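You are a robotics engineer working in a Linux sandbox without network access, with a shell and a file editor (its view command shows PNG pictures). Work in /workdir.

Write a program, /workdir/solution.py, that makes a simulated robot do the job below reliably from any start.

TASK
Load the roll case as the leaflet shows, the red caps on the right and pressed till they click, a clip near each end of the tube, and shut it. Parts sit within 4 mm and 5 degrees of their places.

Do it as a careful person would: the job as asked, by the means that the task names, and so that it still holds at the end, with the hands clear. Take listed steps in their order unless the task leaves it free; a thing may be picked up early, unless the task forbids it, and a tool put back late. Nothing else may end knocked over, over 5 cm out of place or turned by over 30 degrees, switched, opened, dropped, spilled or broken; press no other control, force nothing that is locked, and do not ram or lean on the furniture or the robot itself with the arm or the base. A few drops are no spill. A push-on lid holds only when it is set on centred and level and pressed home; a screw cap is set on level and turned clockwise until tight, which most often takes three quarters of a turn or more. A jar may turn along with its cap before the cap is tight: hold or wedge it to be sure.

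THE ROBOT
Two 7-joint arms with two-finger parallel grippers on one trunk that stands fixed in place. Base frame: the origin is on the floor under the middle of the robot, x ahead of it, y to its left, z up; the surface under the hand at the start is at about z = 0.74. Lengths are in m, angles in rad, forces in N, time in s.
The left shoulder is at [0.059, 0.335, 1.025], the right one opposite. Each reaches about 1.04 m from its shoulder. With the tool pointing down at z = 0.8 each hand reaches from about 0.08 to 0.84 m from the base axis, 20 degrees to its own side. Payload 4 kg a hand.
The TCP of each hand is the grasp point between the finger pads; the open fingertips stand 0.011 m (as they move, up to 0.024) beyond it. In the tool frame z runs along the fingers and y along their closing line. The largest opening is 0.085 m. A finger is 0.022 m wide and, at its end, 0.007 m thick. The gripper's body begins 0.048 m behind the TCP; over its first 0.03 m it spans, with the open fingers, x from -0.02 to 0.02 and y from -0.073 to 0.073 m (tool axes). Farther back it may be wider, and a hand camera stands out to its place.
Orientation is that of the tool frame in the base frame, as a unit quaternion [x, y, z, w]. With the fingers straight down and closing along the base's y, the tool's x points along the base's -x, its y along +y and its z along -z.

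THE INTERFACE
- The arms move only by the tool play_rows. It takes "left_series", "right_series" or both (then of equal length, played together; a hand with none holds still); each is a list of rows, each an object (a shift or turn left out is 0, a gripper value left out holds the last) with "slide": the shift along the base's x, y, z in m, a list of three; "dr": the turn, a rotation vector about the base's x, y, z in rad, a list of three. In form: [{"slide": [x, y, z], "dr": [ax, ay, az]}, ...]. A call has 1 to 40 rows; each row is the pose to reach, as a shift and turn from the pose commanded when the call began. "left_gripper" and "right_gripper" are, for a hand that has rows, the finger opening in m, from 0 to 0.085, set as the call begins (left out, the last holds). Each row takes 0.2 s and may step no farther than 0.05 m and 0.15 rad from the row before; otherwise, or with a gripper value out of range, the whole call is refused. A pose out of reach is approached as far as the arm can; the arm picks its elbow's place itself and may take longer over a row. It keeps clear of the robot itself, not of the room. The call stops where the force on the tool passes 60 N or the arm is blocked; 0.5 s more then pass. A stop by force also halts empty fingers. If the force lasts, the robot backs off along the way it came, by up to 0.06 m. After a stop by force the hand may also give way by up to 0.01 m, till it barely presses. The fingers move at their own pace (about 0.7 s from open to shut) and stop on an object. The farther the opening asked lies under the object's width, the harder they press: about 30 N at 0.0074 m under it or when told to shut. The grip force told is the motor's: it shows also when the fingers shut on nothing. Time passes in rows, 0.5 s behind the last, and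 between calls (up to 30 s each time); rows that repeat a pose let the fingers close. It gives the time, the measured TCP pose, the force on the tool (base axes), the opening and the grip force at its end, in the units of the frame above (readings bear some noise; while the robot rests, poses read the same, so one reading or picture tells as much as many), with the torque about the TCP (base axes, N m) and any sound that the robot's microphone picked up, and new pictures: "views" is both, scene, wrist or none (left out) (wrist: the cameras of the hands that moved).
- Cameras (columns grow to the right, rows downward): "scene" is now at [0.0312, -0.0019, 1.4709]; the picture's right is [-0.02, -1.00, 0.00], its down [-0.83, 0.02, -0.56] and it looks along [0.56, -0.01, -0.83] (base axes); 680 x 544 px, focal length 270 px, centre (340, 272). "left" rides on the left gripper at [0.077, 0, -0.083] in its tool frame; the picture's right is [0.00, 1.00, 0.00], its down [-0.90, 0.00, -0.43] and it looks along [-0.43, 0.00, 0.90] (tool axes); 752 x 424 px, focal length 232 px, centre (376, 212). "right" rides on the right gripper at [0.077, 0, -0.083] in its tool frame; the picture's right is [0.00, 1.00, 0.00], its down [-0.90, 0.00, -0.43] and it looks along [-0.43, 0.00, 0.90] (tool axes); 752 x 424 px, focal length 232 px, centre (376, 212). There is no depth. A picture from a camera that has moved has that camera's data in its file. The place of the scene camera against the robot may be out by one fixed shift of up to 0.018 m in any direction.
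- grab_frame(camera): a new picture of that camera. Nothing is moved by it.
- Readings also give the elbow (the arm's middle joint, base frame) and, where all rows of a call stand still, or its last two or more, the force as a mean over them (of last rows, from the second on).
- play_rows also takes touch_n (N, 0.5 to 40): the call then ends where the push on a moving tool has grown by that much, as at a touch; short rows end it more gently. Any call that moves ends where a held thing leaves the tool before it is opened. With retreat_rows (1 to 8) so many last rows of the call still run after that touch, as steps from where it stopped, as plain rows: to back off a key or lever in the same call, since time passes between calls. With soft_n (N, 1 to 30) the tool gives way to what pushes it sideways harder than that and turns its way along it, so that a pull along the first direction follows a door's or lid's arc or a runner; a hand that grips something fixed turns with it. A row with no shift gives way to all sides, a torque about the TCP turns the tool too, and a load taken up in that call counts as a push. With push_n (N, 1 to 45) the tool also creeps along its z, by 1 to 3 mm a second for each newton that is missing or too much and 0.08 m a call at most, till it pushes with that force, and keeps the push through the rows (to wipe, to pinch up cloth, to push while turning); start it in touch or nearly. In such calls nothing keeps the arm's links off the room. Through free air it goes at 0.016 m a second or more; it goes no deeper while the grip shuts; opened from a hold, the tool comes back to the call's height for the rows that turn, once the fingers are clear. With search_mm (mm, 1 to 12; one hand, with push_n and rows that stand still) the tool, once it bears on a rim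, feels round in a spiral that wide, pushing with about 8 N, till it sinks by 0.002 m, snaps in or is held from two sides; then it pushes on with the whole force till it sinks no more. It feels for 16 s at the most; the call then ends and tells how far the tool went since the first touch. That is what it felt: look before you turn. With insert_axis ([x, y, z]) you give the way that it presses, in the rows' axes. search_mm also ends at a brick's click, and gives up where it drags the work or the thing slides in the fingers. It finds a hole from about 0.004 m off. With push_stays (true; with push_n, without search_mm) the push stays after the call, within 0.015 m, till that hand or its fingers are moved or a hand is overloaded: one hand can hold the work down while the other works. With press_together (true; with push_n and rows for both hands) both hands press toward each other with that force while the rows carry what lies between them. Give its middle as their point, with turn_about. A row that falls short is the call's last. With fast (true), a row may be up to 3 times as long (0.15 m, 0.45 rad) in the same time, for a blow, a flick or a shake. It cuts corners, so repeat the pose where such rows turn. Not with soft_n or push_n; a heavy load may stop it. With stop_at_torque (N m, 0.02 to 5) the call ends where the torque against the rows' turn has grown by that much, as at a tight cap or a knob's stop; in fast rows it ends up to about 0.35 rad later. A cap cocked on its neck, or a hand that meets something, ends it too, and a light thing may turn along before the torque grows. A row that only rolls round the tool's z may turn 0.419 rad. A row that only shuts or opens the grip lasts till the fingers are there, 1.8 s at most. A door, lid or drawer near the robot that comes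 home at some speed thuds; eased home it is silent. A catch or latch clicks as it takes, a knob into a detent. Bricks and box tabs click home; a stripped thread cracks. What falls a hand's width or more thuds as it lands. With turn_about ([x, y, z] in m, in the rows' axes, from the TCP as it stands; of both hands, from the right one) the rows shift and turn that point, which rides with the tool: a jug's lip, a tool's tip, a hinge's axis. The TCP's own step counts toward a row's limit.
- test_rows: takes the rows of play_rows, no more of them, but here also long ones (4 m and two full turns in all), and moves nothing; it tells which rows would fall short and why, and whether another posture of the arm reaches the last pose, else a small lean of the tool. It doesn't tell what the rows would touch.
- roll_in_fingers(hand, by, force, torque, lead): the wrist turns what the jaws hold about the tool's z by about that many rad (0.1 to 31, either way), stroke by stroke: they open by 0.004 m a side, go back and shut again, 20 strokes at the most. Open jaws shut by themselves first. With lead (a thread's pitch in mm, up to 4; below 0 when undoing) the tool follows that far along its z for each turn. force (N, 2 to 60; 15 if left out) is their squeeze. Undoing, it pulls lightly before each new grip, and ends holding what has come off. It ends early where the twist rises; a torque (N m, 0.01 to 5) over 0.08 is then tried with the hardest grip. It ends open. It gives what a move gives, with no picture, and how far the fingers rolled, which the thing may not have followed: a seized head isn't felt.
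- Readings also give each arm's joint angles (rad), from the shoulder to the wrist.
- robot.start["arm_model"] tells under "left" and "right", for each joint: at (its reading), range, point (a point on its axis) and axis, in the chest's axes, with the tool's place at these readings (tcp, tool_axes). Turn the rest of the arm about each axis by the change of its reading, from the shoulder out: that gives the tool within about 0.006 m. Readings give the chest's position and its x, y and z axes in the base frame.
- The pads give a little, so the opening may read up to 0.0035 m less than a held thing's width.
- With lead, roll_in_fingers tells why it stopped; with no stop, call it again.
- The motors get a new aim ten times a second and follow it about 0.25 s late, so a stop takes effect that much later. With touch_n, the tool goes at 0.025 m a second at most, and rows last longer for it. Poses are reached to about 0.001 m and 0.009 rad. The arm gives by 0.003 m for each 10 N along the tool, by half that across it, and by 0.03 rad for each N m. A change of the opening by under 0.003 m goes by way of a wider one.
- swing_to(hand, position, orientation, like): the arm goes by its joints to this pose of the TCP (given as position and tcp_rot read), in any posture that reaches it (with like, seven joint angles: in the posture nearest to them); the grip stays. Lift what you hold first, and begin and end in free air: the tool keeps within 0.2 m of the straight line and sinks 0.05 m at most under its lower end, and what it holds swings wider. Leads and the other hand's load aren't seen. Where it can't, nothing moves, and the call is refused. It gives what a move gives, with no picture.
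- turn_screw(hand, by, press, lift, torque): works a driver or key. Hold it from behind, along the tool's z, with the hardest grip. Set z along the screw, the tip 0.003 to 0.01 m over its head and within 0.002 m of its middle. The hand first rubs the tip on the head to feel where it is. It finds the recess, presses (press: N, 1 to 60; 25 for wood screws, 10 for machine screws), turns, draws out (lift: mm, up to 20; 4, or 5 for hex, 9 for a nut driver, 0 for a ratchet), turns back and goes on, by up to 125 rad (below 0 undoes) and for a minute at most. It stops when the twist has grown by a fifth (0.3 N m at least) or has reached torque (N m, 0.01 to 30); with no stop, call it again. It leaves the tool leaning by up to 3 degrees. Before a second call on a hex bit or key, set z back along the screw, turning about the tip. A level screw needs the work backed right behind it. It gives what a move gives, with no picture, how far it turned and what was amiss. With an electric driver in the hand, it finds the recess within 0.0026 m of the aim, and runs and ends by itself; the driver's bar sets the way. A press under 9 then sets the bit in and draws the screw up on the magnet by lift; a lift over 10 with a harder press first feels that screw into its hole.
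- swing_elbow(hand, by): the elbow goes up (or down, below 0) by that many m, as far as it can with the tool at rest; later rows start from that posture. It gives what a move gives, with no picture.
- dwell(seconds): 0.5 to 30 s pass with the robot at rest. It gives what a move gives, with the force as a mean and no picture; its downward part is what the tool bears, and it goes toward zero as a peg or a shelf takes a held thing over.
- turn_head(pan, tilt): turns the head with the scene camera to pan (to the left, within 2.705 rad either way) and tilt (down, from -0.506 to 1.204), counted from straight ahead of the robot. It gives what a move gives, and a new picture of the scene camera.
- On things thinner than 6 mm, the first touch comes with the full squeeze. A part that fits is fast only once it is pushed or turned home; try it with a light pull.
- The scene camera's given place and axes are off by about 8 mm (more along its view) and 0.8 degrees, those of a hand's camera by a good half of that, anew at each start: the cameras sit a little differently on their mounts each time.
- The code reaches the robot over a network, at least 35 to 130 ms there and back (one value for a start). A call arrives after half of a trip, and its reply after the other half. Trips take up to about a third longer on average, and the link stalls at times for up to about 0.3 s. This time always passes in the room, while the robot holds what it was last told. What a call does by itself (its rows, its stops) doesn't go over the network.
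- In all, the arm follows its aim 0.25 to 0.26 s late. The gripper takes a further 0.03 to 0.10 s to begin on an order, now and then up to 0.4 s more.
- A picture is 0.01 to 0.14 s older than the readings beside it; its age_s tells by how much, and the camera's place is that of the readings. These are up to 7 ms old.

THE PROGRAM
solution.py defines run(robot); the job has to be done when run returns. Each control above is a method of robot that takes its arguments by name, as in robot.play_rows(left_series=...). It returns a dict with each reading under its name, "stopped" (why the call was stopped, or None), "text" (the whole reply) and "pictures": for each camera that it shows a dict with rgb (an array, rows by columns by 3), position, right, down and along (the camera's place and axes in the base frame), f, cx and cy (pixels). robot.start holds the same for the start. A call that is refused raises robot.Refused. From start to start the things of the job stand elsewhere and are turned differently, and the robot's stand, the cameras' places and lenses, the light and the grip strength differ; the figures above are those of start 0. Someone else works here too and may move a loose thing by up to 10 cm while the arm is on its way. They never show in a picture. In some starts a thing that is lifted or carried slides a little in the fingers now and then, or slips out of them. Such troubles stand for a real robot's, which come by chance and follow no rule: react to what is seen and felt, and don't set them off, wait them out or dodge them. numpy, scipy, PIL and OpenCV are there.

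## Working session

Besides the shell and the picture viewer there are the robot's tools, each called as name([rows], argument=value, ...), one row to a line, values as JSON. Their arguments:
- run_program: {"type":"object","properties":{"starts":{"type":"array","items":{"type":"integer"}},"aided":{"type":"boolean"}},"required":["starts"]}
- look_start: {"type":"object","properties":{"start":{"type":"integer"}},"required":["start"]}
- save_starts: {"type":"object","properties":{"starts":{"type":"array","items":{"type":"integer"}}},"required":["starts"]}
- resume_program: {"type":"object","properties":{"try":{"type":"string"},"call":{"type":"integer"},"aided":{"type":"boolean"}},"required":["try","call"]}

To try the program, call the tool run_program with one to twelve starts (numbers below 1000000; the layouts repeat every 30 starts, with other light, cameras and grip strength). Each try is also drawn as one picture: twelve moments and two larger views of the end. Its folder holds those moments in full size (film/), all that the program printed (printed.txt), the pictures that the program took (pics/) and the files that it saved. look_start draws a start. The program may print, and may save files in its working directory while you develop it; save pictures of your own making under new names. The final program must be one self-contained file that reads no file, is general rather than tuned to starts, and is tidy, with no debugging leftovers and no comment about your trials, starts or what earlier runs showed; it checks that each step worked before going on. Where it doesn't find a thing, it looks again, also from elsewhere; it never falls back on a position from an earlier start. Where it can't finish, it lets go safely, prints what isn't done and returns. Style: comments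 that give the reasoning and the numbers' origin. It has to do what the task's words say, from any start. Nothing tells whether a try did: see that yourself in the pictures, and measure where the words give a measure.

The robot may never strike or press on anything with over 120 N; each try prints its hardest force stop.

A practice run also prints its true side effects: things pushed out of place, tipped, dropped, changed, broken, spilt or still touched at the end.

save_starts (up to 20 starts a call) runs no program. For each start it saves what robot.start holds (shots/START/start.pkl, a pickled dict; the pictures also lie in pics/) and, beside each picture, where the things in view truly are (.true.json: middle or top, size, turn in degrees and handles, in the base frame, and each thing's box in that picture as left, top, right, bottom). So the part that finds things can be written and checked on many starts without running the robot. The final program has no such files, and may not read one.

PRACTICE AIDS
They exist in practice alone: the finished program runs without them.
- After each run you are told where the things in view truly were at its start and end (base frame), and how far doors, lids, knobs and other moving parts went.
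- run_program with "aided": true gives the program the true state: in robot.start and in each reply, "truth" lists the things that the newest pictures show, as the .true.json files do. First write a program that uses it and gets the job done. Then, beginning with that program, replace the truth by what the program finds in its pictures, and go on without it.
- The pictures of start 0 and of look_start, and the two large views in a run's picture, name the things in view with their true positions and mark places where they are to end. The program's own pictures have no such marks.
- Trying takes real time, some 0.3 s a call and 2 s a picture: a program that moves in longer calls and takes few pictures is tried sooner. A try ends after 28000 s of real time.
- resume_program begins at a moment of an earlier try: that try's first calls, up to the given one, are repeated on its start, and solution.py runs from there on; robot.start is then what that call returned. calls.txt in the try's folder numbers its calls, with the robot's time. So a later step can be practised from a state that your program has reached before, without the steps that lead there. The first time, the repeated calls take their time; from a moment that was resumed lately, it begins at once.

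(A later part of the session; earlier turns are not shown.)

run_program(starts=[70,75,77,90,78,79,80,81,82,83,84,85], aided=true)

```text
start 70: the program ran to its end; ended at 1497 s after 1247 calls; force stops 0; side effects: none; picture: runs/036_start70/film.png
truly, at the start (base frame, m): roll case middle [0.46, 0.016, 0.774], turned -80.0 degrees; clear film roll middle [0.376, 0.346, 0.762], turned -95.0 degrees; aluminium foil roll middle [0.37, 0.276, 0.762], turned -95.0 degrees; parchment roll middle [0.382, 0.416, 0.763], turned -95.0 degrees; roll spindle middle [0.4, -0.218, 0.764], turned -90.0 degrees; roll spindle middle [0.4, -0.266, 0.764], turned -90.0 degrees; roll spindle middle [0.4, -0.314, 0.764], turned -90.0 degrees; guide tube middle [0.4, -0.362, 0.764], turned -90.0 degrees; guide clip middle [0.263, 0.136, 0.759], turned -94.0 degrees; guide clip middle [0.259, 0.09, 0.759], turned -94.0 degrees; spindle cap middle [0.256, 0.04, 0.754], turned 86.0 degrees; spindle cap middle [0.273, -0.026, 0.754], turned 104.0 degrees; spindle cap middle [0.278, -0.146, 0.75], turned -163.0 degrees; roll case lid middle [0.616, 0.044, 0.917], turned to 112.0 degrees (shut 0.0, open 112.0); roll tray middle [0.376, 0.346, 0.745], turned -95.0 degrees; spindle tray middle [0.4, -0.29, 0.752], turned -90.0 degrees
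truly, at the end (base frame, m): roll case middle [0.46, 0.015, 0.774], turned -80.0 degrees; clear film roll middle [0.423, 0.009, 0.777], turned 10.0 degrees; aluminium foil roll middle [0.481, 0.018, 0.776], turned 10.0 degrees; parchment roll middle [0.538, 0.031, 0.776], turned 10.0 degrees; roll spindle middle [0.538, 0.03, 0.784], turned -170.0 degrees; roll spindle middle [0.481, 0.02, 0.784], turned -170.0 degrees; roll spindle middle [0.423, 0.009, 0.784], turned -170.0 degrees; guide tube middle [0.372, 0.0, 0.792], turned -170.0 degrees; guide clip middle [0.392, -0.112, 0.791], turned -170.0 degrees; guide clip middle [0.352, 0.112, 0.791], turned 10.0 degrees; spindle cap middle [0.453, -0.161, 0.784], turned 10.0 degrees; spindle cap middle [0.511, -0.151, 0.784], turned -170.0 degrees; spindle cap middle [0.569, -0.141, 0.784], turned -170.0 degrees; red tea towel middle [0.308, -0.702, 0.758]; blue dish cloth middle [0.54, -0.697, 0.759]; roll tray middle [0.376, 0.346, 0.745], turned -95.0 degrees
truly, parts that move: roll case lid turns from 0 (shut) to 112 (open) degrees: 112 at the start, -0 to 112 on the way, -0 at the end

start 75: the program ran to its end; ended at 1393 s after 1124 calls; force stops 0; side effects: none; picture: runs/036_start75/film.png
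truly, at the start (base frame, m): roll case middle [0.567, 0.083, 0.774], turned -81.0 degrees; clear film roll middle [0.475, 0.389, 0.762], turned -91.0 degrees; aluminium foil roll middle [0.474, 0.319, 0.762], turned -91.0 degrees; parchment roll middle [0.475, 0.459, 0.763], turned -91.0 degrees; roll spindle middle [0.5, -0.169, 0.764], turned -90.0 degrees; roll spindle middle [0.5, -0.217, 0.764], turned -90.0 degrees; roll spindle middle [0.5, -0.265, 0.764], turned -90.0 degrees; guide tube middle [0.5, -0.313, 0.764], turned -90.0 degrees; guide clip middle [0.34, 0.186, 0.759], turned 13.0 degrees; guide clip middle [0.364, 0.122, 0.759], turned -86.0 degrees; spindle cap middle [0.298, 0.041, 0.75], turned 66.0 degrees; spindle cap middle [0.353, -0.026, 0.754], turned -180.0 degrees; spindle cap middle [0.365, -0.098, 0.75], turned 116.0 degrees; roll tray middle [0.475, 0.389, 0.745], turned -91.0 degrees; roll case lid middle [0.723, 0.11, 0.917], turned to 112.0 degrees (shut 0.0, open 112.0); spindle tray middle [0.5, -0.24, 0.752], turned -90.0 degrees
truly, at the end (base frame, m): roll case middle [0.567, 0.083, 0.774], turned -81.0 degrees; clear film roll middle [0.529, 0.078, 0.777], turned 9.0 degrees; aluminium foil roll middle [0.588, 0.088, 0.777], turned 9.0 degrees; parchment roll middle [0.645, 0.097, 0.777], turned 9.0 degrees; roll spindle middle [0.645, 0.096, 0.784], turned -171.0 degrees; roll spindle middle [0.588, 0.088, 0.784], turned -171.0 degrees; roll spindle middle [0.53, 0.078, 0.784], turned -171.0 degrees; guide tube middle [0.478, 0.069, 0.792], turned -171.0 degrees; guide clip middle [0.497, -0.043, 0.791], turned 9.0 degrees; guide clip middle [0.46, 0.18, 0.791], turned 9.0 degrees; spindle cap middle [0.558, -0.092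, 0.784], turned -171.0 degrees; spindle cap middle [0.616, -0.083, 0.784], turned 9.0 degrees; spindle cap middle [0.673, -0.074, 0.784], turned -171.0 degrees; red tea towel middle [0.408, -0.652, 0.758]; roll tray middle [0.475, 0.389, 0.745], turned -91.0 degrees; blue dish cloth middle [0.64, -0.648, 0.759]
truly, parts that move: roll case lid turns from 0 (shut) to 112 (open) degrees: 112 at the start, -0 to 112 on the way, -0 at the end

start 77: the program ran to its end; ended at 1359 s after 1068 calls; force stops 0; side effects: none; picture: runs/036_start77/film.png
truly, at the start (base frame, m): roll case middle [0.563, 0.007, 0.774], turned -88.0 degrees; clear film roll middle [0.553, 0.302, 0.762], turned -89.0 degrees; aluminium foil roll middle [0.554, 0.232, 0.762], turned -89.0 degrees; parchment roll middle [0.553, 0.372, 0.763], turned -89.0 degrees; roll spindle middle [0.523, -0.266, 0.764], turned -87.0 degrees; roll spindle middle [0.526, -0.313, 0.764], turned -87.0 degrees; roll spindle middle [0.528, -0.361, 0.764], turned -87.0 degrees; guide tube middle [0.531, -0.409, 0.764], turned -87.0 degrees; guide clip middle [0.3, 0.176, 0.755], turned -30.0 degrees; guide clip middle [0.287, 0.071, 0.755], turned 163.0 degrees; spindle cap middle [0.36, -0.015, 0.754], turned 88.0 degrees; spindle cap middle [0.358, -0.062, 0.754], turned 88.0 degrees; spindle cap middle [0.362, -0.128, 0.754], turned -151.0 degrees; roll case lid middle [0.721, 0.012, 0.917], turned to 112.0 degrees (shut 0.0, open 112.0); spindle tray middle [0.527, -0.337, 0.752], turned -87.0 degrees; fittings tray middle [0.36, -0.015, 0.745], turned -92.0 degrees
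truly, at the end (base frame, m): roll case middle [0.563, 0.007, 0.774], turned -88.0 degrees; clear film roll middle [0.525, 0.006, 0.777], turned 1.0 degrees; aluminium foil roll middle [0.584, 0.009, 0.776], turned 2.0 degrees; parchment roll middle [0.643, 0.01, 0.776], turned 2.0 degrees; roll spindle middle [0.642, 0.01, 0.784], turned -178.0 degrees; roll spindle middle [0.584, 0.009, 0.784], turned -178.0 degrees; roll spindle middle [0.526, 0.007, 0.784], turned -179.0 degrees; guide tube middle [0.474, 0.006, 0.792], turned -178.0 degrees; guide clip middle [0.477, -0.107, 0.791], turned -178.0 degrees; guide clip middle [0.471, 0.116, 0.791], turned -178.0 degrees; spindle cap middle [0.53, -0.166, 0.784], turned 1.0 degrees; spindle cap middle [0.589, -0.164, 0.784], turned 1.0 degrees; spindle cap middle [0.647, -0.162, 0.784], turned -178.0 degrees; red tea towel middle [0.408, -0.752, 0.758]; blue dish cloth middle [0.64, -0.748, 0.759]; spindle tray middle [0.527, -0.335, 0.752], turned -88.0 degrees
truly, parts that move: roll case lid turns from 0 (shut) to 112 (open) degrees: 112 at the start, -0 to 112 on the way, -0 at the end

start 90: the program ran to its end; ended at 1310 s after 1018 calls; force stops 0; side effects: none; picture: runs/036_start90/film.png
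truly, at the start (base frame, m): roll case middle [0.582, -0.036, 0.774], turned -88.0 degrees; clear film roll middle [0.57, 0.298, 0.762], turned -78.0 degrees; aluminium foil roll middle [0.585, 0.23, 0.762], turned -78.0 degrees; parchment roll middle [0.555, 0.367, 0.763], turned -78.0 degrees; roll spindle middle [0.559, -0.266, 0.764], turned -86.0 degrees; roll spindle middle [0.563, -0.314, 0.764], turned -86.0 degrees; roll spindle middle [0.567, -0.362, 0.764], turned -86.0 degrees; guide tube middle [0.571, -0.41, 0.764], turned -86.0 degrees; guide clip middle [0.405, 0.076, 0.759], turned -90.0 degrees; guide clip middle [0.405, 0.03, 0.759], turned -90.0 degrees; spindle cap middle [0.41, -0.009, 0.754], turned -163.0 degrees; spindle cap middle [0.421, -0.081, 0.754], turned 11.0 degrees; spindle cap middle [0.344, -0.142, 0.75], turned 175.0 degrees; spindle tray middle [0.565, -0.337, 0.752], turned -86.0 degrees; roll case lid middle [0.74, -0.03, 0.917], turned to 112.0 degrees (shut 0.0, open 112.0); fittings tray middle [0.405, -0.02, 0.745], turned -90.0 degrees
truly, at the end (base frame, m): roll case middle [0.582, -0.036, 0.774], turned -88.0 degrees; clear film roll middle [0.546, -0.036, 0.777], turned 2.0 degrees; aluminium foil roll middle [0.603, -0.036, 0.776], turned 2.0 degrees; parchment roll middle [0.661, -0.032, 0.776], turned 2.0 degrees; roll spindle middle [0.661, -0.032, 0.784], turned -178.0 degrees; roll spindle middle [0.603, -0.035, 0.784], turned -178.0 degrees; roll spindle middle [0.545, -0.037, 0.784], turned -178.0 degrees; guide tube middle [0.492, -0.039, 0.792], turned -178.0 degrees; guide clip middle [0.497, -0.153, 0.791], turned -178.0 degrees; guide clip middle [0.488, 0.074, 0.791], turned 2.0 degrees; spindle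 cap middle [0.552, -0.21, 0.784], turned -178.0 degrees; spindle cap middle [0.61, -0.207, 0.784], turned 2.0 degrees; spindle cap middle [0.668, -0.205, 0.784], turned -178.0 degrees; red tea towel middle [0.458, -0.752, 0.758]
truly, parts that move: roll case lid turns from 0 (shut) to 112 (open) degrees: 112 at the start, -0 to 112 on the way, -0 at the end

start 78: the program ran to its end; ended at 1294 s after 1023 calls; force stops 0; side effects: none; picture: runs/036_start78/film.png
truly, at the start (base frame, m): roll case middle [0.624, -0.037, 0.774], turned -86.0 degrees; clear film roll middle [0.573, 0.298, 0.762], turned -90.0 degrees; aluminium foil roll middle [0.573, 0.228, 0.762], turned -90.0 degrees; parchment roll middle [0.573, 0.368, 0.763], turned -90.0 degrees; roll spindle middle [0.545, -0.267, 0.764], turned -90.0 degrees; roll spindle middle [0.545, -0.315, 0.764], turned -90.0 degrees; roll spindle middle [0.545, -0.363, 0.764], turned -90.0 degrees; guide tube middle [0.545, -0.411, 0.764], turned -90.0 degrees; guide clip middle [0.408, 0.151, 0.755], turned -162.0 degrees; guide clip middle [0.405, 0.03, 0.759], turned -90.0 degrees; spindle cap middle [0.405, -0.02, 0.754], turned 90.0 degrees; spindle cap middle [0.405, -0.068, 0.754], turned 90.0 degrees; spindle cap middle [0.369, -0.186, 0.75], turned -177.0 degrees; spindle tray middle [0.545, -0.339, 0.752], turned -90.0 degrees; fittings tray middle [0.405, -0.02, 0.745], turned -90.0 degrees; roll case lid middle [0.782, -0.026, 0.917], turned to 112.0 degrees (shut 0.0, open 112.0)
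truly, at the end (base frame, m): roll case middle [0.624, -0.037, 0.774], turned -86.0 degrees; clear film roll middle [0.587, -0.039, 0.776], turned 4.0 degrees; aluminium foil roll middle [0.644, -0.035, 0.777], turned 4.0 degrees; parchment roll middle [0.704, -0.031, 0.777], turned 4.0 degrees; roll spindle middle [0.703, -0.031, 0.784], turned -176.0 degrees; roll spindle middle [0.645, -0.035, 0.784], turned -176.0 degrees; roll spindle middle [0.587, -0.039, 0.784], turned -176.0 degrees; guide tube middle [0.534, -0.044, 0.792], turned -176.0 degrees; guide clip middle [0.542, -0.157, 0.791], turned 4.0 degrees; guide clip middle [0.527, 0.07, 0.791], turned 4.0 degrees; spindle cap middle [0.599, -0.211, 0.784], turned -176.0 degrees; spindle cap middle [0.657, -0.207, 0.784], turned 3.0 degrees; spindle cap middle [0.715, -0.203, 0.784], turned -176.0 degrees; red tea towel middle [0.458, -0.752, 0.758]; spindle tray middle [0.545, -0.339, 0.752], turned -90.0 degrees
truly, parts that move: roll case lid turns from 0 (shut) to 112 (open) degrees: 112 at the start, -0 to 112 on the way, -0 at the end

start 79: the program ran to its end; ended at 1393 s after 1123 calls; force stops 0; side effects: none; picture: runs/036_start79/film.png
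truly, at the start (base frame, m): roll case middle [0.536, -0.006, 0.774], turned -85.0 degrees; clear film roll middle [0.479, 0.296, 0.762], turned -90.0 degrees; aluminium foil roll middle [0.479, 0.226, 0.762], turned -90.0 degrees; parchment roll middle [0.48, 0.366, 0.763], turned -90.0 degrees; roll spindle middle [0.554, -0.257, 0.764], turned -92.0 degrees; roll spindle middle [0.552, -0.305, 0.764], turned -92.0 degrees; roll spindle middle [0.55, -0.353, 0.764], turned -92.0 degrees; guide tube middle [0.548, -0.401, 0.764], turned -92.0 degrees; guide clip middle [0.335, 0.13, 0.755], turned 8.0 degrees; guide clip middle [0.342, 0.021, 0.759], turned -94.0 degrees; spindle cap middle [0.339, -0.029, 0.754], turned 86.0 degrees; spindle cap middle [0.336, -0.077, 0.754], turned 86.0 degrees; spindle cap middle [0.314, -0.123, 0.754], turned 7.0 degrees; roll case lid middle [0.694, 0.007, 0.917], turned to 112.0 degrees (shut 0.0, open 112.0); roll tray middle [0.479, 0.296, 0.745], turned -90.0 degrees; spindle tray middle [0.551, -0.328, 0.752], turned -92.0 degrees
truly, at the end (base frame, m): roll case middle [0.536, -0.006, 0.774], turned -85.0 degrees; clear film roll middle [0.498, -0.009, 0.776], turned 5.0 degrees; aluminium foil roll middle [0.555, -0.004, 0.777], turned 4.0 degrees; parchment roll middle [0.615, 0.001, 0.777], turned 5.0 degrees; roll spindle middle [0.614, 0.001, 0.784], turned -175.0 degrees; roll spindle middle [0.556, -0.004, 0.784], turned -175.0 degrees; roll spindle middle [0.498, -0.009, 0.784], turned -175.0 degrees; guide tube middle [0.446, -0.013, 0.792], turned -175.0 degrees; guide clip middle [0.455, -0.126, 0.791], turned -175.0 degrees; guide clip middle [0.437, 0.098, 0.791], turned -175.0 degrees; spindle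 cap middle [0.512, -0.181, 0.784], turned 5.0 degrees; spindle cap middle [0.57, -0.176, 0.784], turned 4.0 degrees; spindle cap middle [0.628, -0.171, 0.784], turned 5.0 degrees; red tea towel middle [0.408, -0.752, 0.758]; blue dish cloth middle [0.64, -0.747, 0.759]
truly, parts that move: roll case lid turns from 0 (shut) to 112 (open) degrees: 112 at the start, -0 to 112 on the way, -0 at the end

start 80: the program ran to its end; ended at 1488 s after 1121 calls; force stops 0; side effects: none; picture: runs/036_start80/film.png
truly, at the start (base frame, m): roll case middle [0.523, -0.08, 0.774], turned -97.0 degrees; clear film roll middle [0.475, 0.246, 0.762], turned -86.0 degrees; aluminium foil roll middle [0.479, 0.176, 0.762], turned -86.0 degrees; parchment roll middle [0.47, 0.316, 0.763], turned -86.0 degrees; roll spindle middle [0.437, -0.312, 0.764], turned -89.0 degrees; roll spindle middle [0.438, -0.36, 0.764], turned -89.0 degrees; roll spindle middle [0.438, -0.408, 0.764], turned -89.0 degrees; guide tube middle [0.439, -0.456, 0.764], turned -89.0 degrees; guide clip middle [0.264, 0.122, 0.755], turned -55.0 degrees; guide clip middle [0.319, -0.028, 0.759], turned -96.0 degrees; spindle cap middle [0.314, -0.078, 0.754], turned 84.0 degrees; spindle cap middle [0.309, -0.125, 0.754], turned 84.0 degrees; spindle cap middle [0.306, -0.188, 0.754], turned 73.0 degrees; roll case lid middle [0.68, -0.099, 0.917], turned to 112.0 degrees (shut 0.0, open 112.0); roll tray middle [0.475, 0.246, 0.745], turned -86.0 degrees; spindle tray middle [0.438, -0.383, 0.752], turned -89.0 degrees
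truly, at the end (base frame, m): roll case middle [0.523, -0.08, 0.774], turned -97.0 degrees; clear film roll middle [0.486, -0.074, 0.777], turned -7.0 degrees; aluminium foil roll middle [0.544, -0.082, 0.776], turned -7.0 degrees; parchment roll middle [0.601, -0.089, 0.776], turned -7.0 degrees; roll spindle middle [0.602, -0.089, 0.784], turned 173.0 degrees; roll spindle middle [0.544, -0.081, 0.784], turned 173.0 degrees; roll spindle middle [0.487, -0.074, 0.784], turned 173.0 degrees; guide tube middle [0.435, -0.068, 0.792], turned 173.0 degrees; guide clip middle [0.421, -0.181, 0.791], turned 173.0 degrees; guide clip middle [0.449, 0.042, 0.791], turned 173.0 degrees; spindle cap middle [0.465, -0.246, 0.784], turned 173.0 degrees; spindle cap middle [0.522, -0.253, 0.784], turned -7.0 degrees; spindle cap middle [0.58, -0.26, 0.784], turned 173.0 degrees; red tea towel middle [0.358, -0.802, 0.758]; spindle tray middle [0.438, -0.381, 0.752], turned -90.0 degrees; blue dish cloth middle [0.59, -0.797, 0.759]
truly, parts that move: roll case lid turns from 0 (shut) to 112 (open) degrees: 112 at the start, -0 to 112 on the way, -0 at the end

start 81: the program ran to its end; ended at 2270 s after 1829 calls; force stops 0; side effects: none; picture: runs/036_start81/film.png
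truly, at the start (base frame, m): roll case middle [0.521, 0.054, 0.774], turned -86.0 degrees; clear film roll middle [0.418, 0.396, 0.762], turned -92.0 degrees; aluminium foil roll middle [0.416, 0.326, 0.762], turned -92.0 degrees; parchment roll middle [0.42, 0.466, 0.763], turned -92.0 degrees; roll spindle middle [0.45, -0.169, 0.764], turned -90.0 degrees; roll spindle middle [0.45, -0.217, 0.764], turned -90.0 degrees; roll spindle middle [0.45, -0.265, 0.764], turned -90.0 degrees; guide tube middle [0.45, -0.313, 0.764], turned -90.0 degrees; guide clip middle [0.266, 0.222, 0.755], turned -3.0 degrees; guide clip middle [0.244, 0.039, 0.755], turned -42.0 degrees; spindle cap middle [0.305, 0.08, 0.754], turned 90.0 degrees; spindle cap middle [0.305, 0.032, 0.754], turned 90.0 degrees; spindle cap middle [0.273, -0.076, 0.75], turned -64.0 degrees; spindle tray middle [0.45, -0.24, 0.752], turned -90.0 degrees; roll case lid middle [0.679, 0.065, 0.917], turned to 112.0 degrees (shut 0.0, open 112.0); fittings tray middle [0.305, 0.08, 0.745], turned -90.0 degrees
truly, at the end (base frame, m): roll case middle [0.521, 0.054, 0.774], turned -86.0 degrees; clear film roll middle [0.483, 0.053, 0.777], turned 4.0 degrees; aluminium foil roll middle [0.541, 0.056, 0.777], turned 4.0 degrees; parchment roll middle [0.6, 0.061, 0.777], turned 4.0 degrees; roll spindle middle [0.6, 0.06, 0.784], turned -176.0 degrees; roll spindle middle [0.542, 0.056, 0.784], turned -176.0 degrees; roll spindle middle [0.484, 0.053, 0.784], turned -176.0 degrees; guide tube middle [0.456, -0.312, 0.768], turned -90.0 degrees; guide clip middle [0.44, -0.027, 0.756], turned -108.0 degrees; guide clip middle [0.57, -0.312, 0.772], turned -90.0 degrees; spindle cap middle [0.495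, -0.12, 0.784], turned -2.0 degrees; spindle cap middle [0.553, -0.116, 0.784], turned -176.0 degrees; spindle cap middle [0.611, -0.112, 0.784], turned 4.0 degrees; red tea towel middle [0.358, -0.652, 0.758]; blue dish cloth middle [0.59, -0.648, 0.759]; roll tray middle [0.418, 0.396, 0.745], turned -92.0 degrees
truly, parts that move: roll case lid turns from 0 (shut) to 112 (open) degrees: 112 at the start, 112 to 112 on the way, 112 at the end
the clip is not on the tube
no guide clip is in sight
no guide clip is in sight
no guide clip is in sight
no guide clip is in sight
no guide clip is in sight
no guide clip is in sight
no guide clip is in sight
no guide clip is in sight
no guide clip is in sight
no guide clip is in sight
no guide clip is in sight
no guide clip is in sight
no guide clip is in sight
no guide clip is in sight
no guide clip is in sight
no guide clip is in sight
no guide clip is in sight
no guide clip is in sight
no guide clip is in sight
no guide clip is in sight
Not done: put the clips on the tube and lay it in; set the clips' places; centre the rolls; shut the lid

start 82: the program ran to its end; ended at 1428 s after 1053 calls; force stops 0; side effects: none; picture: runs/036_start82/film.png
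truly, at the start (base frame, m): roll case middle [0.605, -0.116, 0.774], turned -93.0 degrees; clear film roll middle [0.575, 0.204, 0.762], turned -89.0 degrees; aluminium foil roll middle [0.577, 0.134, 0.762], turned -89.0 degrees; parchment roll middle [0.574, 0.274, 0.763], turned -89.0 degrees; roll spindle middle [0.581, -0.348, 0.764], turned -88.0 degrees; roll spindle middle [0.583, -0.396, 0.764], turned -88.0 degrees; roll spindle middle [0.585, -0.444, 0.764], turned -88.0 degrees; guide tube middle [0.587, -0.492, 0.764], turned -88.0 degrees; guide clip middle [0.42, 0.043, 0.755], turned -76.0 degrees; guide clip middle [0.418, -0.078, 0.759], turned -100.0 degrees; spindle cap middle [0.41, -0.128, 0.754], turned 80.0 degrees; spindle cap middle [0.402, -0.175, 0.754], turned 80.0 degrees; spindle cap middle [0.383, -0.228, 0.754], turned 47.0 degrees; fittings tray middle [0.41, -0.128, 0.745], turned -100.0 degrees; spindle tray middle [0.584, -0.419, 0.752], turned -88.0 degrees; roll case lid middle [0.763, -0.124, 0.917], turned to 112.0 degrees (shut 0.0, open 112.0)
truly, at the end (base frame, m): roll case middle [0.605, -0.115, 0.774], turned -93.0 degrees; clear film roll middle [0.568, -0.112, 0.777], turned -3.0 degrees; aluminium foil roll middle [0.626, -0.117, 0.776], turned -3.0 degrees; parchment roll middle [0.684, -0.119, 0.777], turned -3.0 degrees; roll spindle middle [0.683, -0.119, 0.784], turned 177.0 degrees; roll spindle middle [0.626, -0.116, 0.784], turned 177.0 degrees; roll spindle middle [0.568, -0.112, 0.784], turned 177.0 degrees; guide tube middle [0.515, -0.11, 0.792], turned 177.0 degrees; guide clip middle [0.509, -0.225, 0.791], turned 177.0 degrees; guide clip middle [0.521, 0.002, 0.791], turned -3.0 degrees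; spindle cap middle [0.558, -0.285, 0.784], turned -3.0 degrees; spindle cap middle [0.617, -0.288, 0.784], turned 177.0 degrees; spindle cap middle [0.674, -0.291, 0.784], turned -3.0 degrees; red tea towel middle [0.458, -0.852, 0.758]; spindle tray middle [0.584, -0.416, 0.752], turned -88.0 degrees
truly, parts that move: roll case lid turns from 0 (shut) to 112 (open) degrees: 112 at the start, -0 to 112 on the way, -0 at the end

start 83: the program ran to its end; ended at 1380 s after 1067 calls; force stops 0; side effects: none; picture: runs/036_start83/film.png
truly, at the start (base frame, m): roll case middle [0.512, -0.022, 0.774], turned -79.0 degrees; clear film roll middle [0.443, 0.304, 0.762], turned -95.0 degrees; aluminium foil roll middle [0.437, 0.234, 0.762], turned -95.0 degrees; parchment roll middle [0.449, 0.374, 0.763], turned -95.0 degrees; roll spindle middle [0.476, -0.256, 0.764], turned -88.0 degrees; roll spindle middle [0.477, -0.304, 0.764], turned -88.0 degrees; roll spindle middle [0.478, -0.352, 0.764], turned -88.0 degrees; guide tube middle [0.48, -0.4, 0.764], turned -88.0 degrees; guide clip middle [0.337, 0.138, 0.755], turned 121.0 degrees; guide clip middle [0.305, 0.03, 0.759], turned -90.0 degrees; spindle cap middle [0.305, -0.02, 0.754], turned 90.0 degrees; spindle cap middle [0.305, -0.068, 0.754], turned 90.0 degrees; spindle cap middle [0.298, -0.179, 0.75], turned -126.0 degrees; spindle tray middle [0.478, -0.328, 0.752], turned -88.0 degrees; roll case lid middle [0.668, 0.008, 0.917], turned to 112.0 degrees (shut 0.0, open 112.0); roll tray middle [0.443, 0.304, 0.745], turned -95.0 degrees
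truly, at the end (base frame, m): roll case middle [0.512, -0.022, 0.774], turned -79.0 degrees; clear film roll middle [0.475, -0.028, 0.777], turned 10.0 degrees; aluminium foil roll middle [0.533, -0.017, 0.777], turned 10.0 degrees; parchment roll middle [0.591, -0.006, 0.777], turned 10.0 degrees; roll spindle middle [0.589, -0.006, 0.784], turned -170.0 degrees; roll spindle middle [0.532, -0.017, 0.784], turned -169.0 degrees; roll spindle middle [0.475, -0.027, 0.784], turned -170.0 degrees; guide tube middle [0.424, -0.037, 0.792], turned -169.0 degrees; guide clip middle [0.445, -0.15, 0.791], turned 11.0 degrees; guide clip middle [0.403, 0.072, 0.791], turned 11.0 degrees; spindle cap middle [0.507, -0.198, 0.784], turned -169.0 degrees; spindle cap middle [0.564, -0.187, 0.784], turned -169.0 degrees; spindle cap middle [0.621, -0.176, 0.784], turned -170.0 degrees; red tea towel middle [0.358, -0.752, 0.758]; blue dish cloth middle [0.59, -0.747, 0.759]; spindle tray middle [0.477, -0.329, 0.752], turned -88.0 degrees
truly, parts that move: roll case lid turns from 0 (shut) to 112 (open) degrees: 112 at the start, -0 to 112 on the way, -0 at the end

start 84: the program ran to its end; ended at 1369 s after 1111 calls; force stops 0; side effects: none; picture: runs/036_start84/film.png
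truly, at the start (base frame, m): roll case middle [0.593, -0.015, 0.774], turned -91.0 degrees; clear film roll middle [0.546, 0.302, 0.762], turned -95.0 degrees; aluminium foil roll middle [0.54, 0.233, 0.762], turned -95.0 degrees; parchment roll middle [0.553, 0.372, 0.763], turned -95.0 degrees; roll spindle middle [0.593, -0.266, 0.764], turned -84.0 degrees; roll spindle middle [0.598, -0.314, 0.764], turned -84.0 degrees; roll spindle middle [0.603, -0.361, 0.764], turned -84.0 degrees; guide tube middle [0.609, -0.409, 0.764], turned -84.0 degrees; guide clip middle [0.446, 0.149, 0.755], turned -112.0 degrees; guide clip middle [0.404, 0.09, 0.759], turned 121.0 degrees; spindle cap middle [0.405, -0.02, 0.754], turned 90.0 degrees; spindle cap middle [0.405, -0.068, 0.754], turned 90.0 degrees; spindle cap middle [0.43, -0.165, 0.75], turned -162.0 degrees; roll tray middle [0.546, 0.302, 0.745], turned -95.0 degrees; roll case lid middle [0.752, -0.018, 0.917], turned to 112.0 degrees (shut 0.0, open 112.0); spindle tray middle [0.601, -0.337, 0.752], turned -84.0 degrees
truly, at the end (base frame, m): roll case middle [0.593, -0.015, 0.774], turned -91.0 degrees; clear film roll middle [0.556, -0.014, 0.776], turned -1.0 degrees; aluminium foil roll middle [0.614, -0.014, 0.777], turned -1.0 degrees; parchment roll middle [0.673, -0.015, 0.777], turned -1.0 degrees; roll spindle middle [0.672, -0.016, 0.784], turned 179.0 degrees; roll spindle middle [0.614, -0.014, 0.784], turned -1.0 degrees; roll spindle middle [0.556, -0.013, 0.784], turned 179.0 degrees; guide tube middle [0.504, -0.012, 0.792], turned 179.0 degrees; guide clip middle [0.501, -0.125, 0.791], turned 179.0 degrees; guide clip middle [0.506, 0.1, 0.791], turned 179.0 degrees; spindle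 cap middle [0.552, -0.186, 0.784], turned 179.0 degrees; spindle cap middle [0.61, -0.187, 0.784], turned 179.0 degrees; spindle cap middle [0.668, -0.189, 0.784], turned 179.0 degrees; red tea towel middle [0.458, -0.752, 0.758]
truly, parts that move: roll case lid turns from 0 (shut) to 112 (open) degrees: 112 at the start, -0 to 112 on the way, -0 at the end

start 85: the program ran to its end; ended at 1460 s after 1191 calls; force stops 0; side effects: none; picture: runs/036_start85/film.png
truly, at the start (base frame, m): roll case middle [0.517, -0.044, 0.774], turned -90.0 degrees; clear film roll middle [0.418, 0.3, 0.762], turned -86.0 degrees; aluminium foil roll middle [0.422, 0.23, 0.762], turned -86.0 degrees; parchment roll middle [0.414, 0.369, 0.763], turned -86.0 degrees; roll spindle middle [0.439, -0.27, 0.764], turned -89.0 degrees; roll spindle middle [0.439, -0.318, 0.764], turned -89.0 degrees; roll spindle middle [0.44, -0.366, 0.764], turned -89.0 degrees; guide tube middle [0.441, -0.414, 0.764], turned -89.0 degrees; guide clip middle [0.252, 0.134, 0.755], turned -176.0 degrees; guide clip middle [0.317, 0.039, 0.759], turned -89.0 degrees; spindle cap middle [0.318, -0.011, 0.754], turned 91.0 degrees; spindle cap middle [0.318, -0.059, 0.754], turned 91.0 degrees; spindle cap middle [0.267, -0.185, 0.75], turned 52.0 degrees; spindle tray middle [0.44, -0.342, 0.752], turned -89.0 degrees; roll case lid middle [0.676, -0.043, 0.917], turned to 112.0 degrees (shut 0.0, open 112.0); roll tray middle [0.418, 0.3, 0.745], turned -86.0 degrees
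truly, at the end (base frame, m): roll case middle [0.517, -0.044, 0.774], turned -90.0 degrees; clear film roll middle [0.481, -0.043, 0.777], turned 0.0 degrees; aluminium foil roll middle [0.539, -0.043, 0.777], turned 0.0 degrees; parchment roll middle [0.596, -0.044, 0.776], turned 0.0 degrees; roll spindle middle [0.596, -0.045, 0.784], turned -180.0 degrees; roll spindle middle [0.538, -0.043, 0.784], turned -180.0 degrees; roll spindle middle [0.48, -0.044, 0.784], turned -180.0 degrees; guide tube middle [0.428, -0.046, 0.792], turned -180.0 degrees; guide clip middle [0.428, -0.157, 0.791], turned 0.0 degrees; guide clip middle [0.427, 0.068, 0.791], turned 0.0 degrees; spindle cap middle [0.481, -0.217, 0.784], turned 0.0 degrees; spindle cap middle [0.539, -0.216, 0.784], turned 0.0 degrees; spindle cap middle [0.597, -0.218, 0.784], turned 0.0 degrees; red tea towel middle [0.358, -0.752, 0.758]; blue dish cloth middle [0.59, -0.747, 0.759]; spindle tray middle [0.439, -0.344, 0.752], turned -89.0 degrees
truly, parts that move: roll case lid turns from 0 (shut) to 112 (open) degrees: 112 at the start, -0 to 112 on the way, -0 at the end
```

```bash
cd /workdir; wc -l src/*.py; grep -n "STEP\|!!" runs/036_start81/log.txt | head -80
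```

```text
   78 src/a_base.py
   59 src/b_parts.py
  217 src/c_hand.py
   63 src/d1_picture.py
  120 src/d2_case.py
  134 src/d3_rods.py
  102 src/d4_fittings.py
  231 src/d5_sight.py
  145 src/d_aided.py
  489 src/e_job.py
   97 src/z_dev.py
   23 src/z_exp.py
    7 src/z_resume.py
 1765 total
71:STEP lay_roll parchment roll 79.0 # 76
141:STEP thread_spindle parchment roll 79.0 # 144
231:STEP push_spindle parchment roll 79.0 # 235
253:STEP lay_roll aluminium foil roll 21.0 # 255
311:STEP thread_spindle aluminium foil roll 21.0 # 311
403:STEP push_spindle aluminium foil roll 21.0 # 404
423:STEP lay_roll clear film roll -37.0 # 422
484:STEP thread_spindle clear film roll -37.0 # 481
573:STEP push_spindle clear film roll -37.0 # 571
595:STEP press_cap 79.0 # 591
654:STEP press_cap 21.0 # 648
712:STEP press_cap -37.0 # 704
770:STEP fit_tube # 760
790:STEP fit_clip -1 # 781
918:!! the clip is not on the tube
919:STEP withdraw left # 909
921:STEP fit_clip -1 # 910
1034:STEP fit_clip 1 # 1023
1073:!! no guide clip is in sight
1074:STEP withdraw left # 1060
1076:STEP fit_clip 1 # 1061
1110:!! no guide clip is in sight
1111:STEP withdraw left # 1093
1113:STEP fit_clip 1 # 1094
1148:!! no guide clip is in sight
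1149:STEP withdraw left # 1127
1151:STEP fit_clip 1 # 1128
1187:!! no guide clip is in sight
1188:STEP withdraw left # 1162
1190:!! no guide clip is in sight
1191:STEP withdraw left # 1163
1193:STEP withdraw right # 1164
1211:STEP fit_tube # 1179
1233:STEP fit_clip -1 # 1202
1272:STEP fit_clip 1 # 1239
1312:!! no guide clip is in sight
1313:STEP withdraw left # 1277
1315:STEP fit_clip 1 # 1278
1350:!! no guide clip is in sight
1351:STEP withdraw left # 1311
1353:STEP fit_clip 1 # 1312
1389:!! no guide clip is in sight
1390:STEP withdraw left # 1346
1392:STEP fit_clip 1 # 1347
1428:!! no guide clip is in sight
1429:STEP withdraw left # 1381
1431:!! no guide clip is in sight
1432:STEP withdraw left # 1382
1434:STEP withdraw right # 1383
1451:STEP fit_tube # 1397
1475:STEP fit_clip -1 # 1422
1514:STEP fit_clip 1 # 1459
1552:!! no guide clip is in sight
1553:STEP withdraw left # 1495
1555:STEP fit_clip 1 # 1496
1592:!! no guide clip is in sight
1593:STEP withdraw left # 1531
1595:STEP fit_clip 1 # 1532
1630:!! no guide clip is in sight
1631:STEP withdraw left # 1565
1633:STEP fit_clip 1 # 1566
1667:!! no guide clip is in sight
1668:STEP withdraw left # 1598
1670:!! no guide clip is in sight
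1671:STEP withdraw left # 1599
1673:STEP withdraw right # 1600
1690:STEP fit_tube # 1614
1715:STEP fit_clip -1 # 1640
1754:STEP fit_clip 1 # 1677
1792:!! no guide clip is in sight
1793:STEP withdraw left # 1713
1795:STEP fit_clip 1 # 1714
1829:!! no guide clip is in sight
1830:STEP withdraw left # 1746
1832:STEP fit_clip 1 # 1747
1867:!! no guide clip is in sight
1868:STEP withdraw left # 1780
1870:STEP fit_clip 1 # 1781
1905:!! no guide clip is in sight
1906:STEP withdraw left # 1814
```

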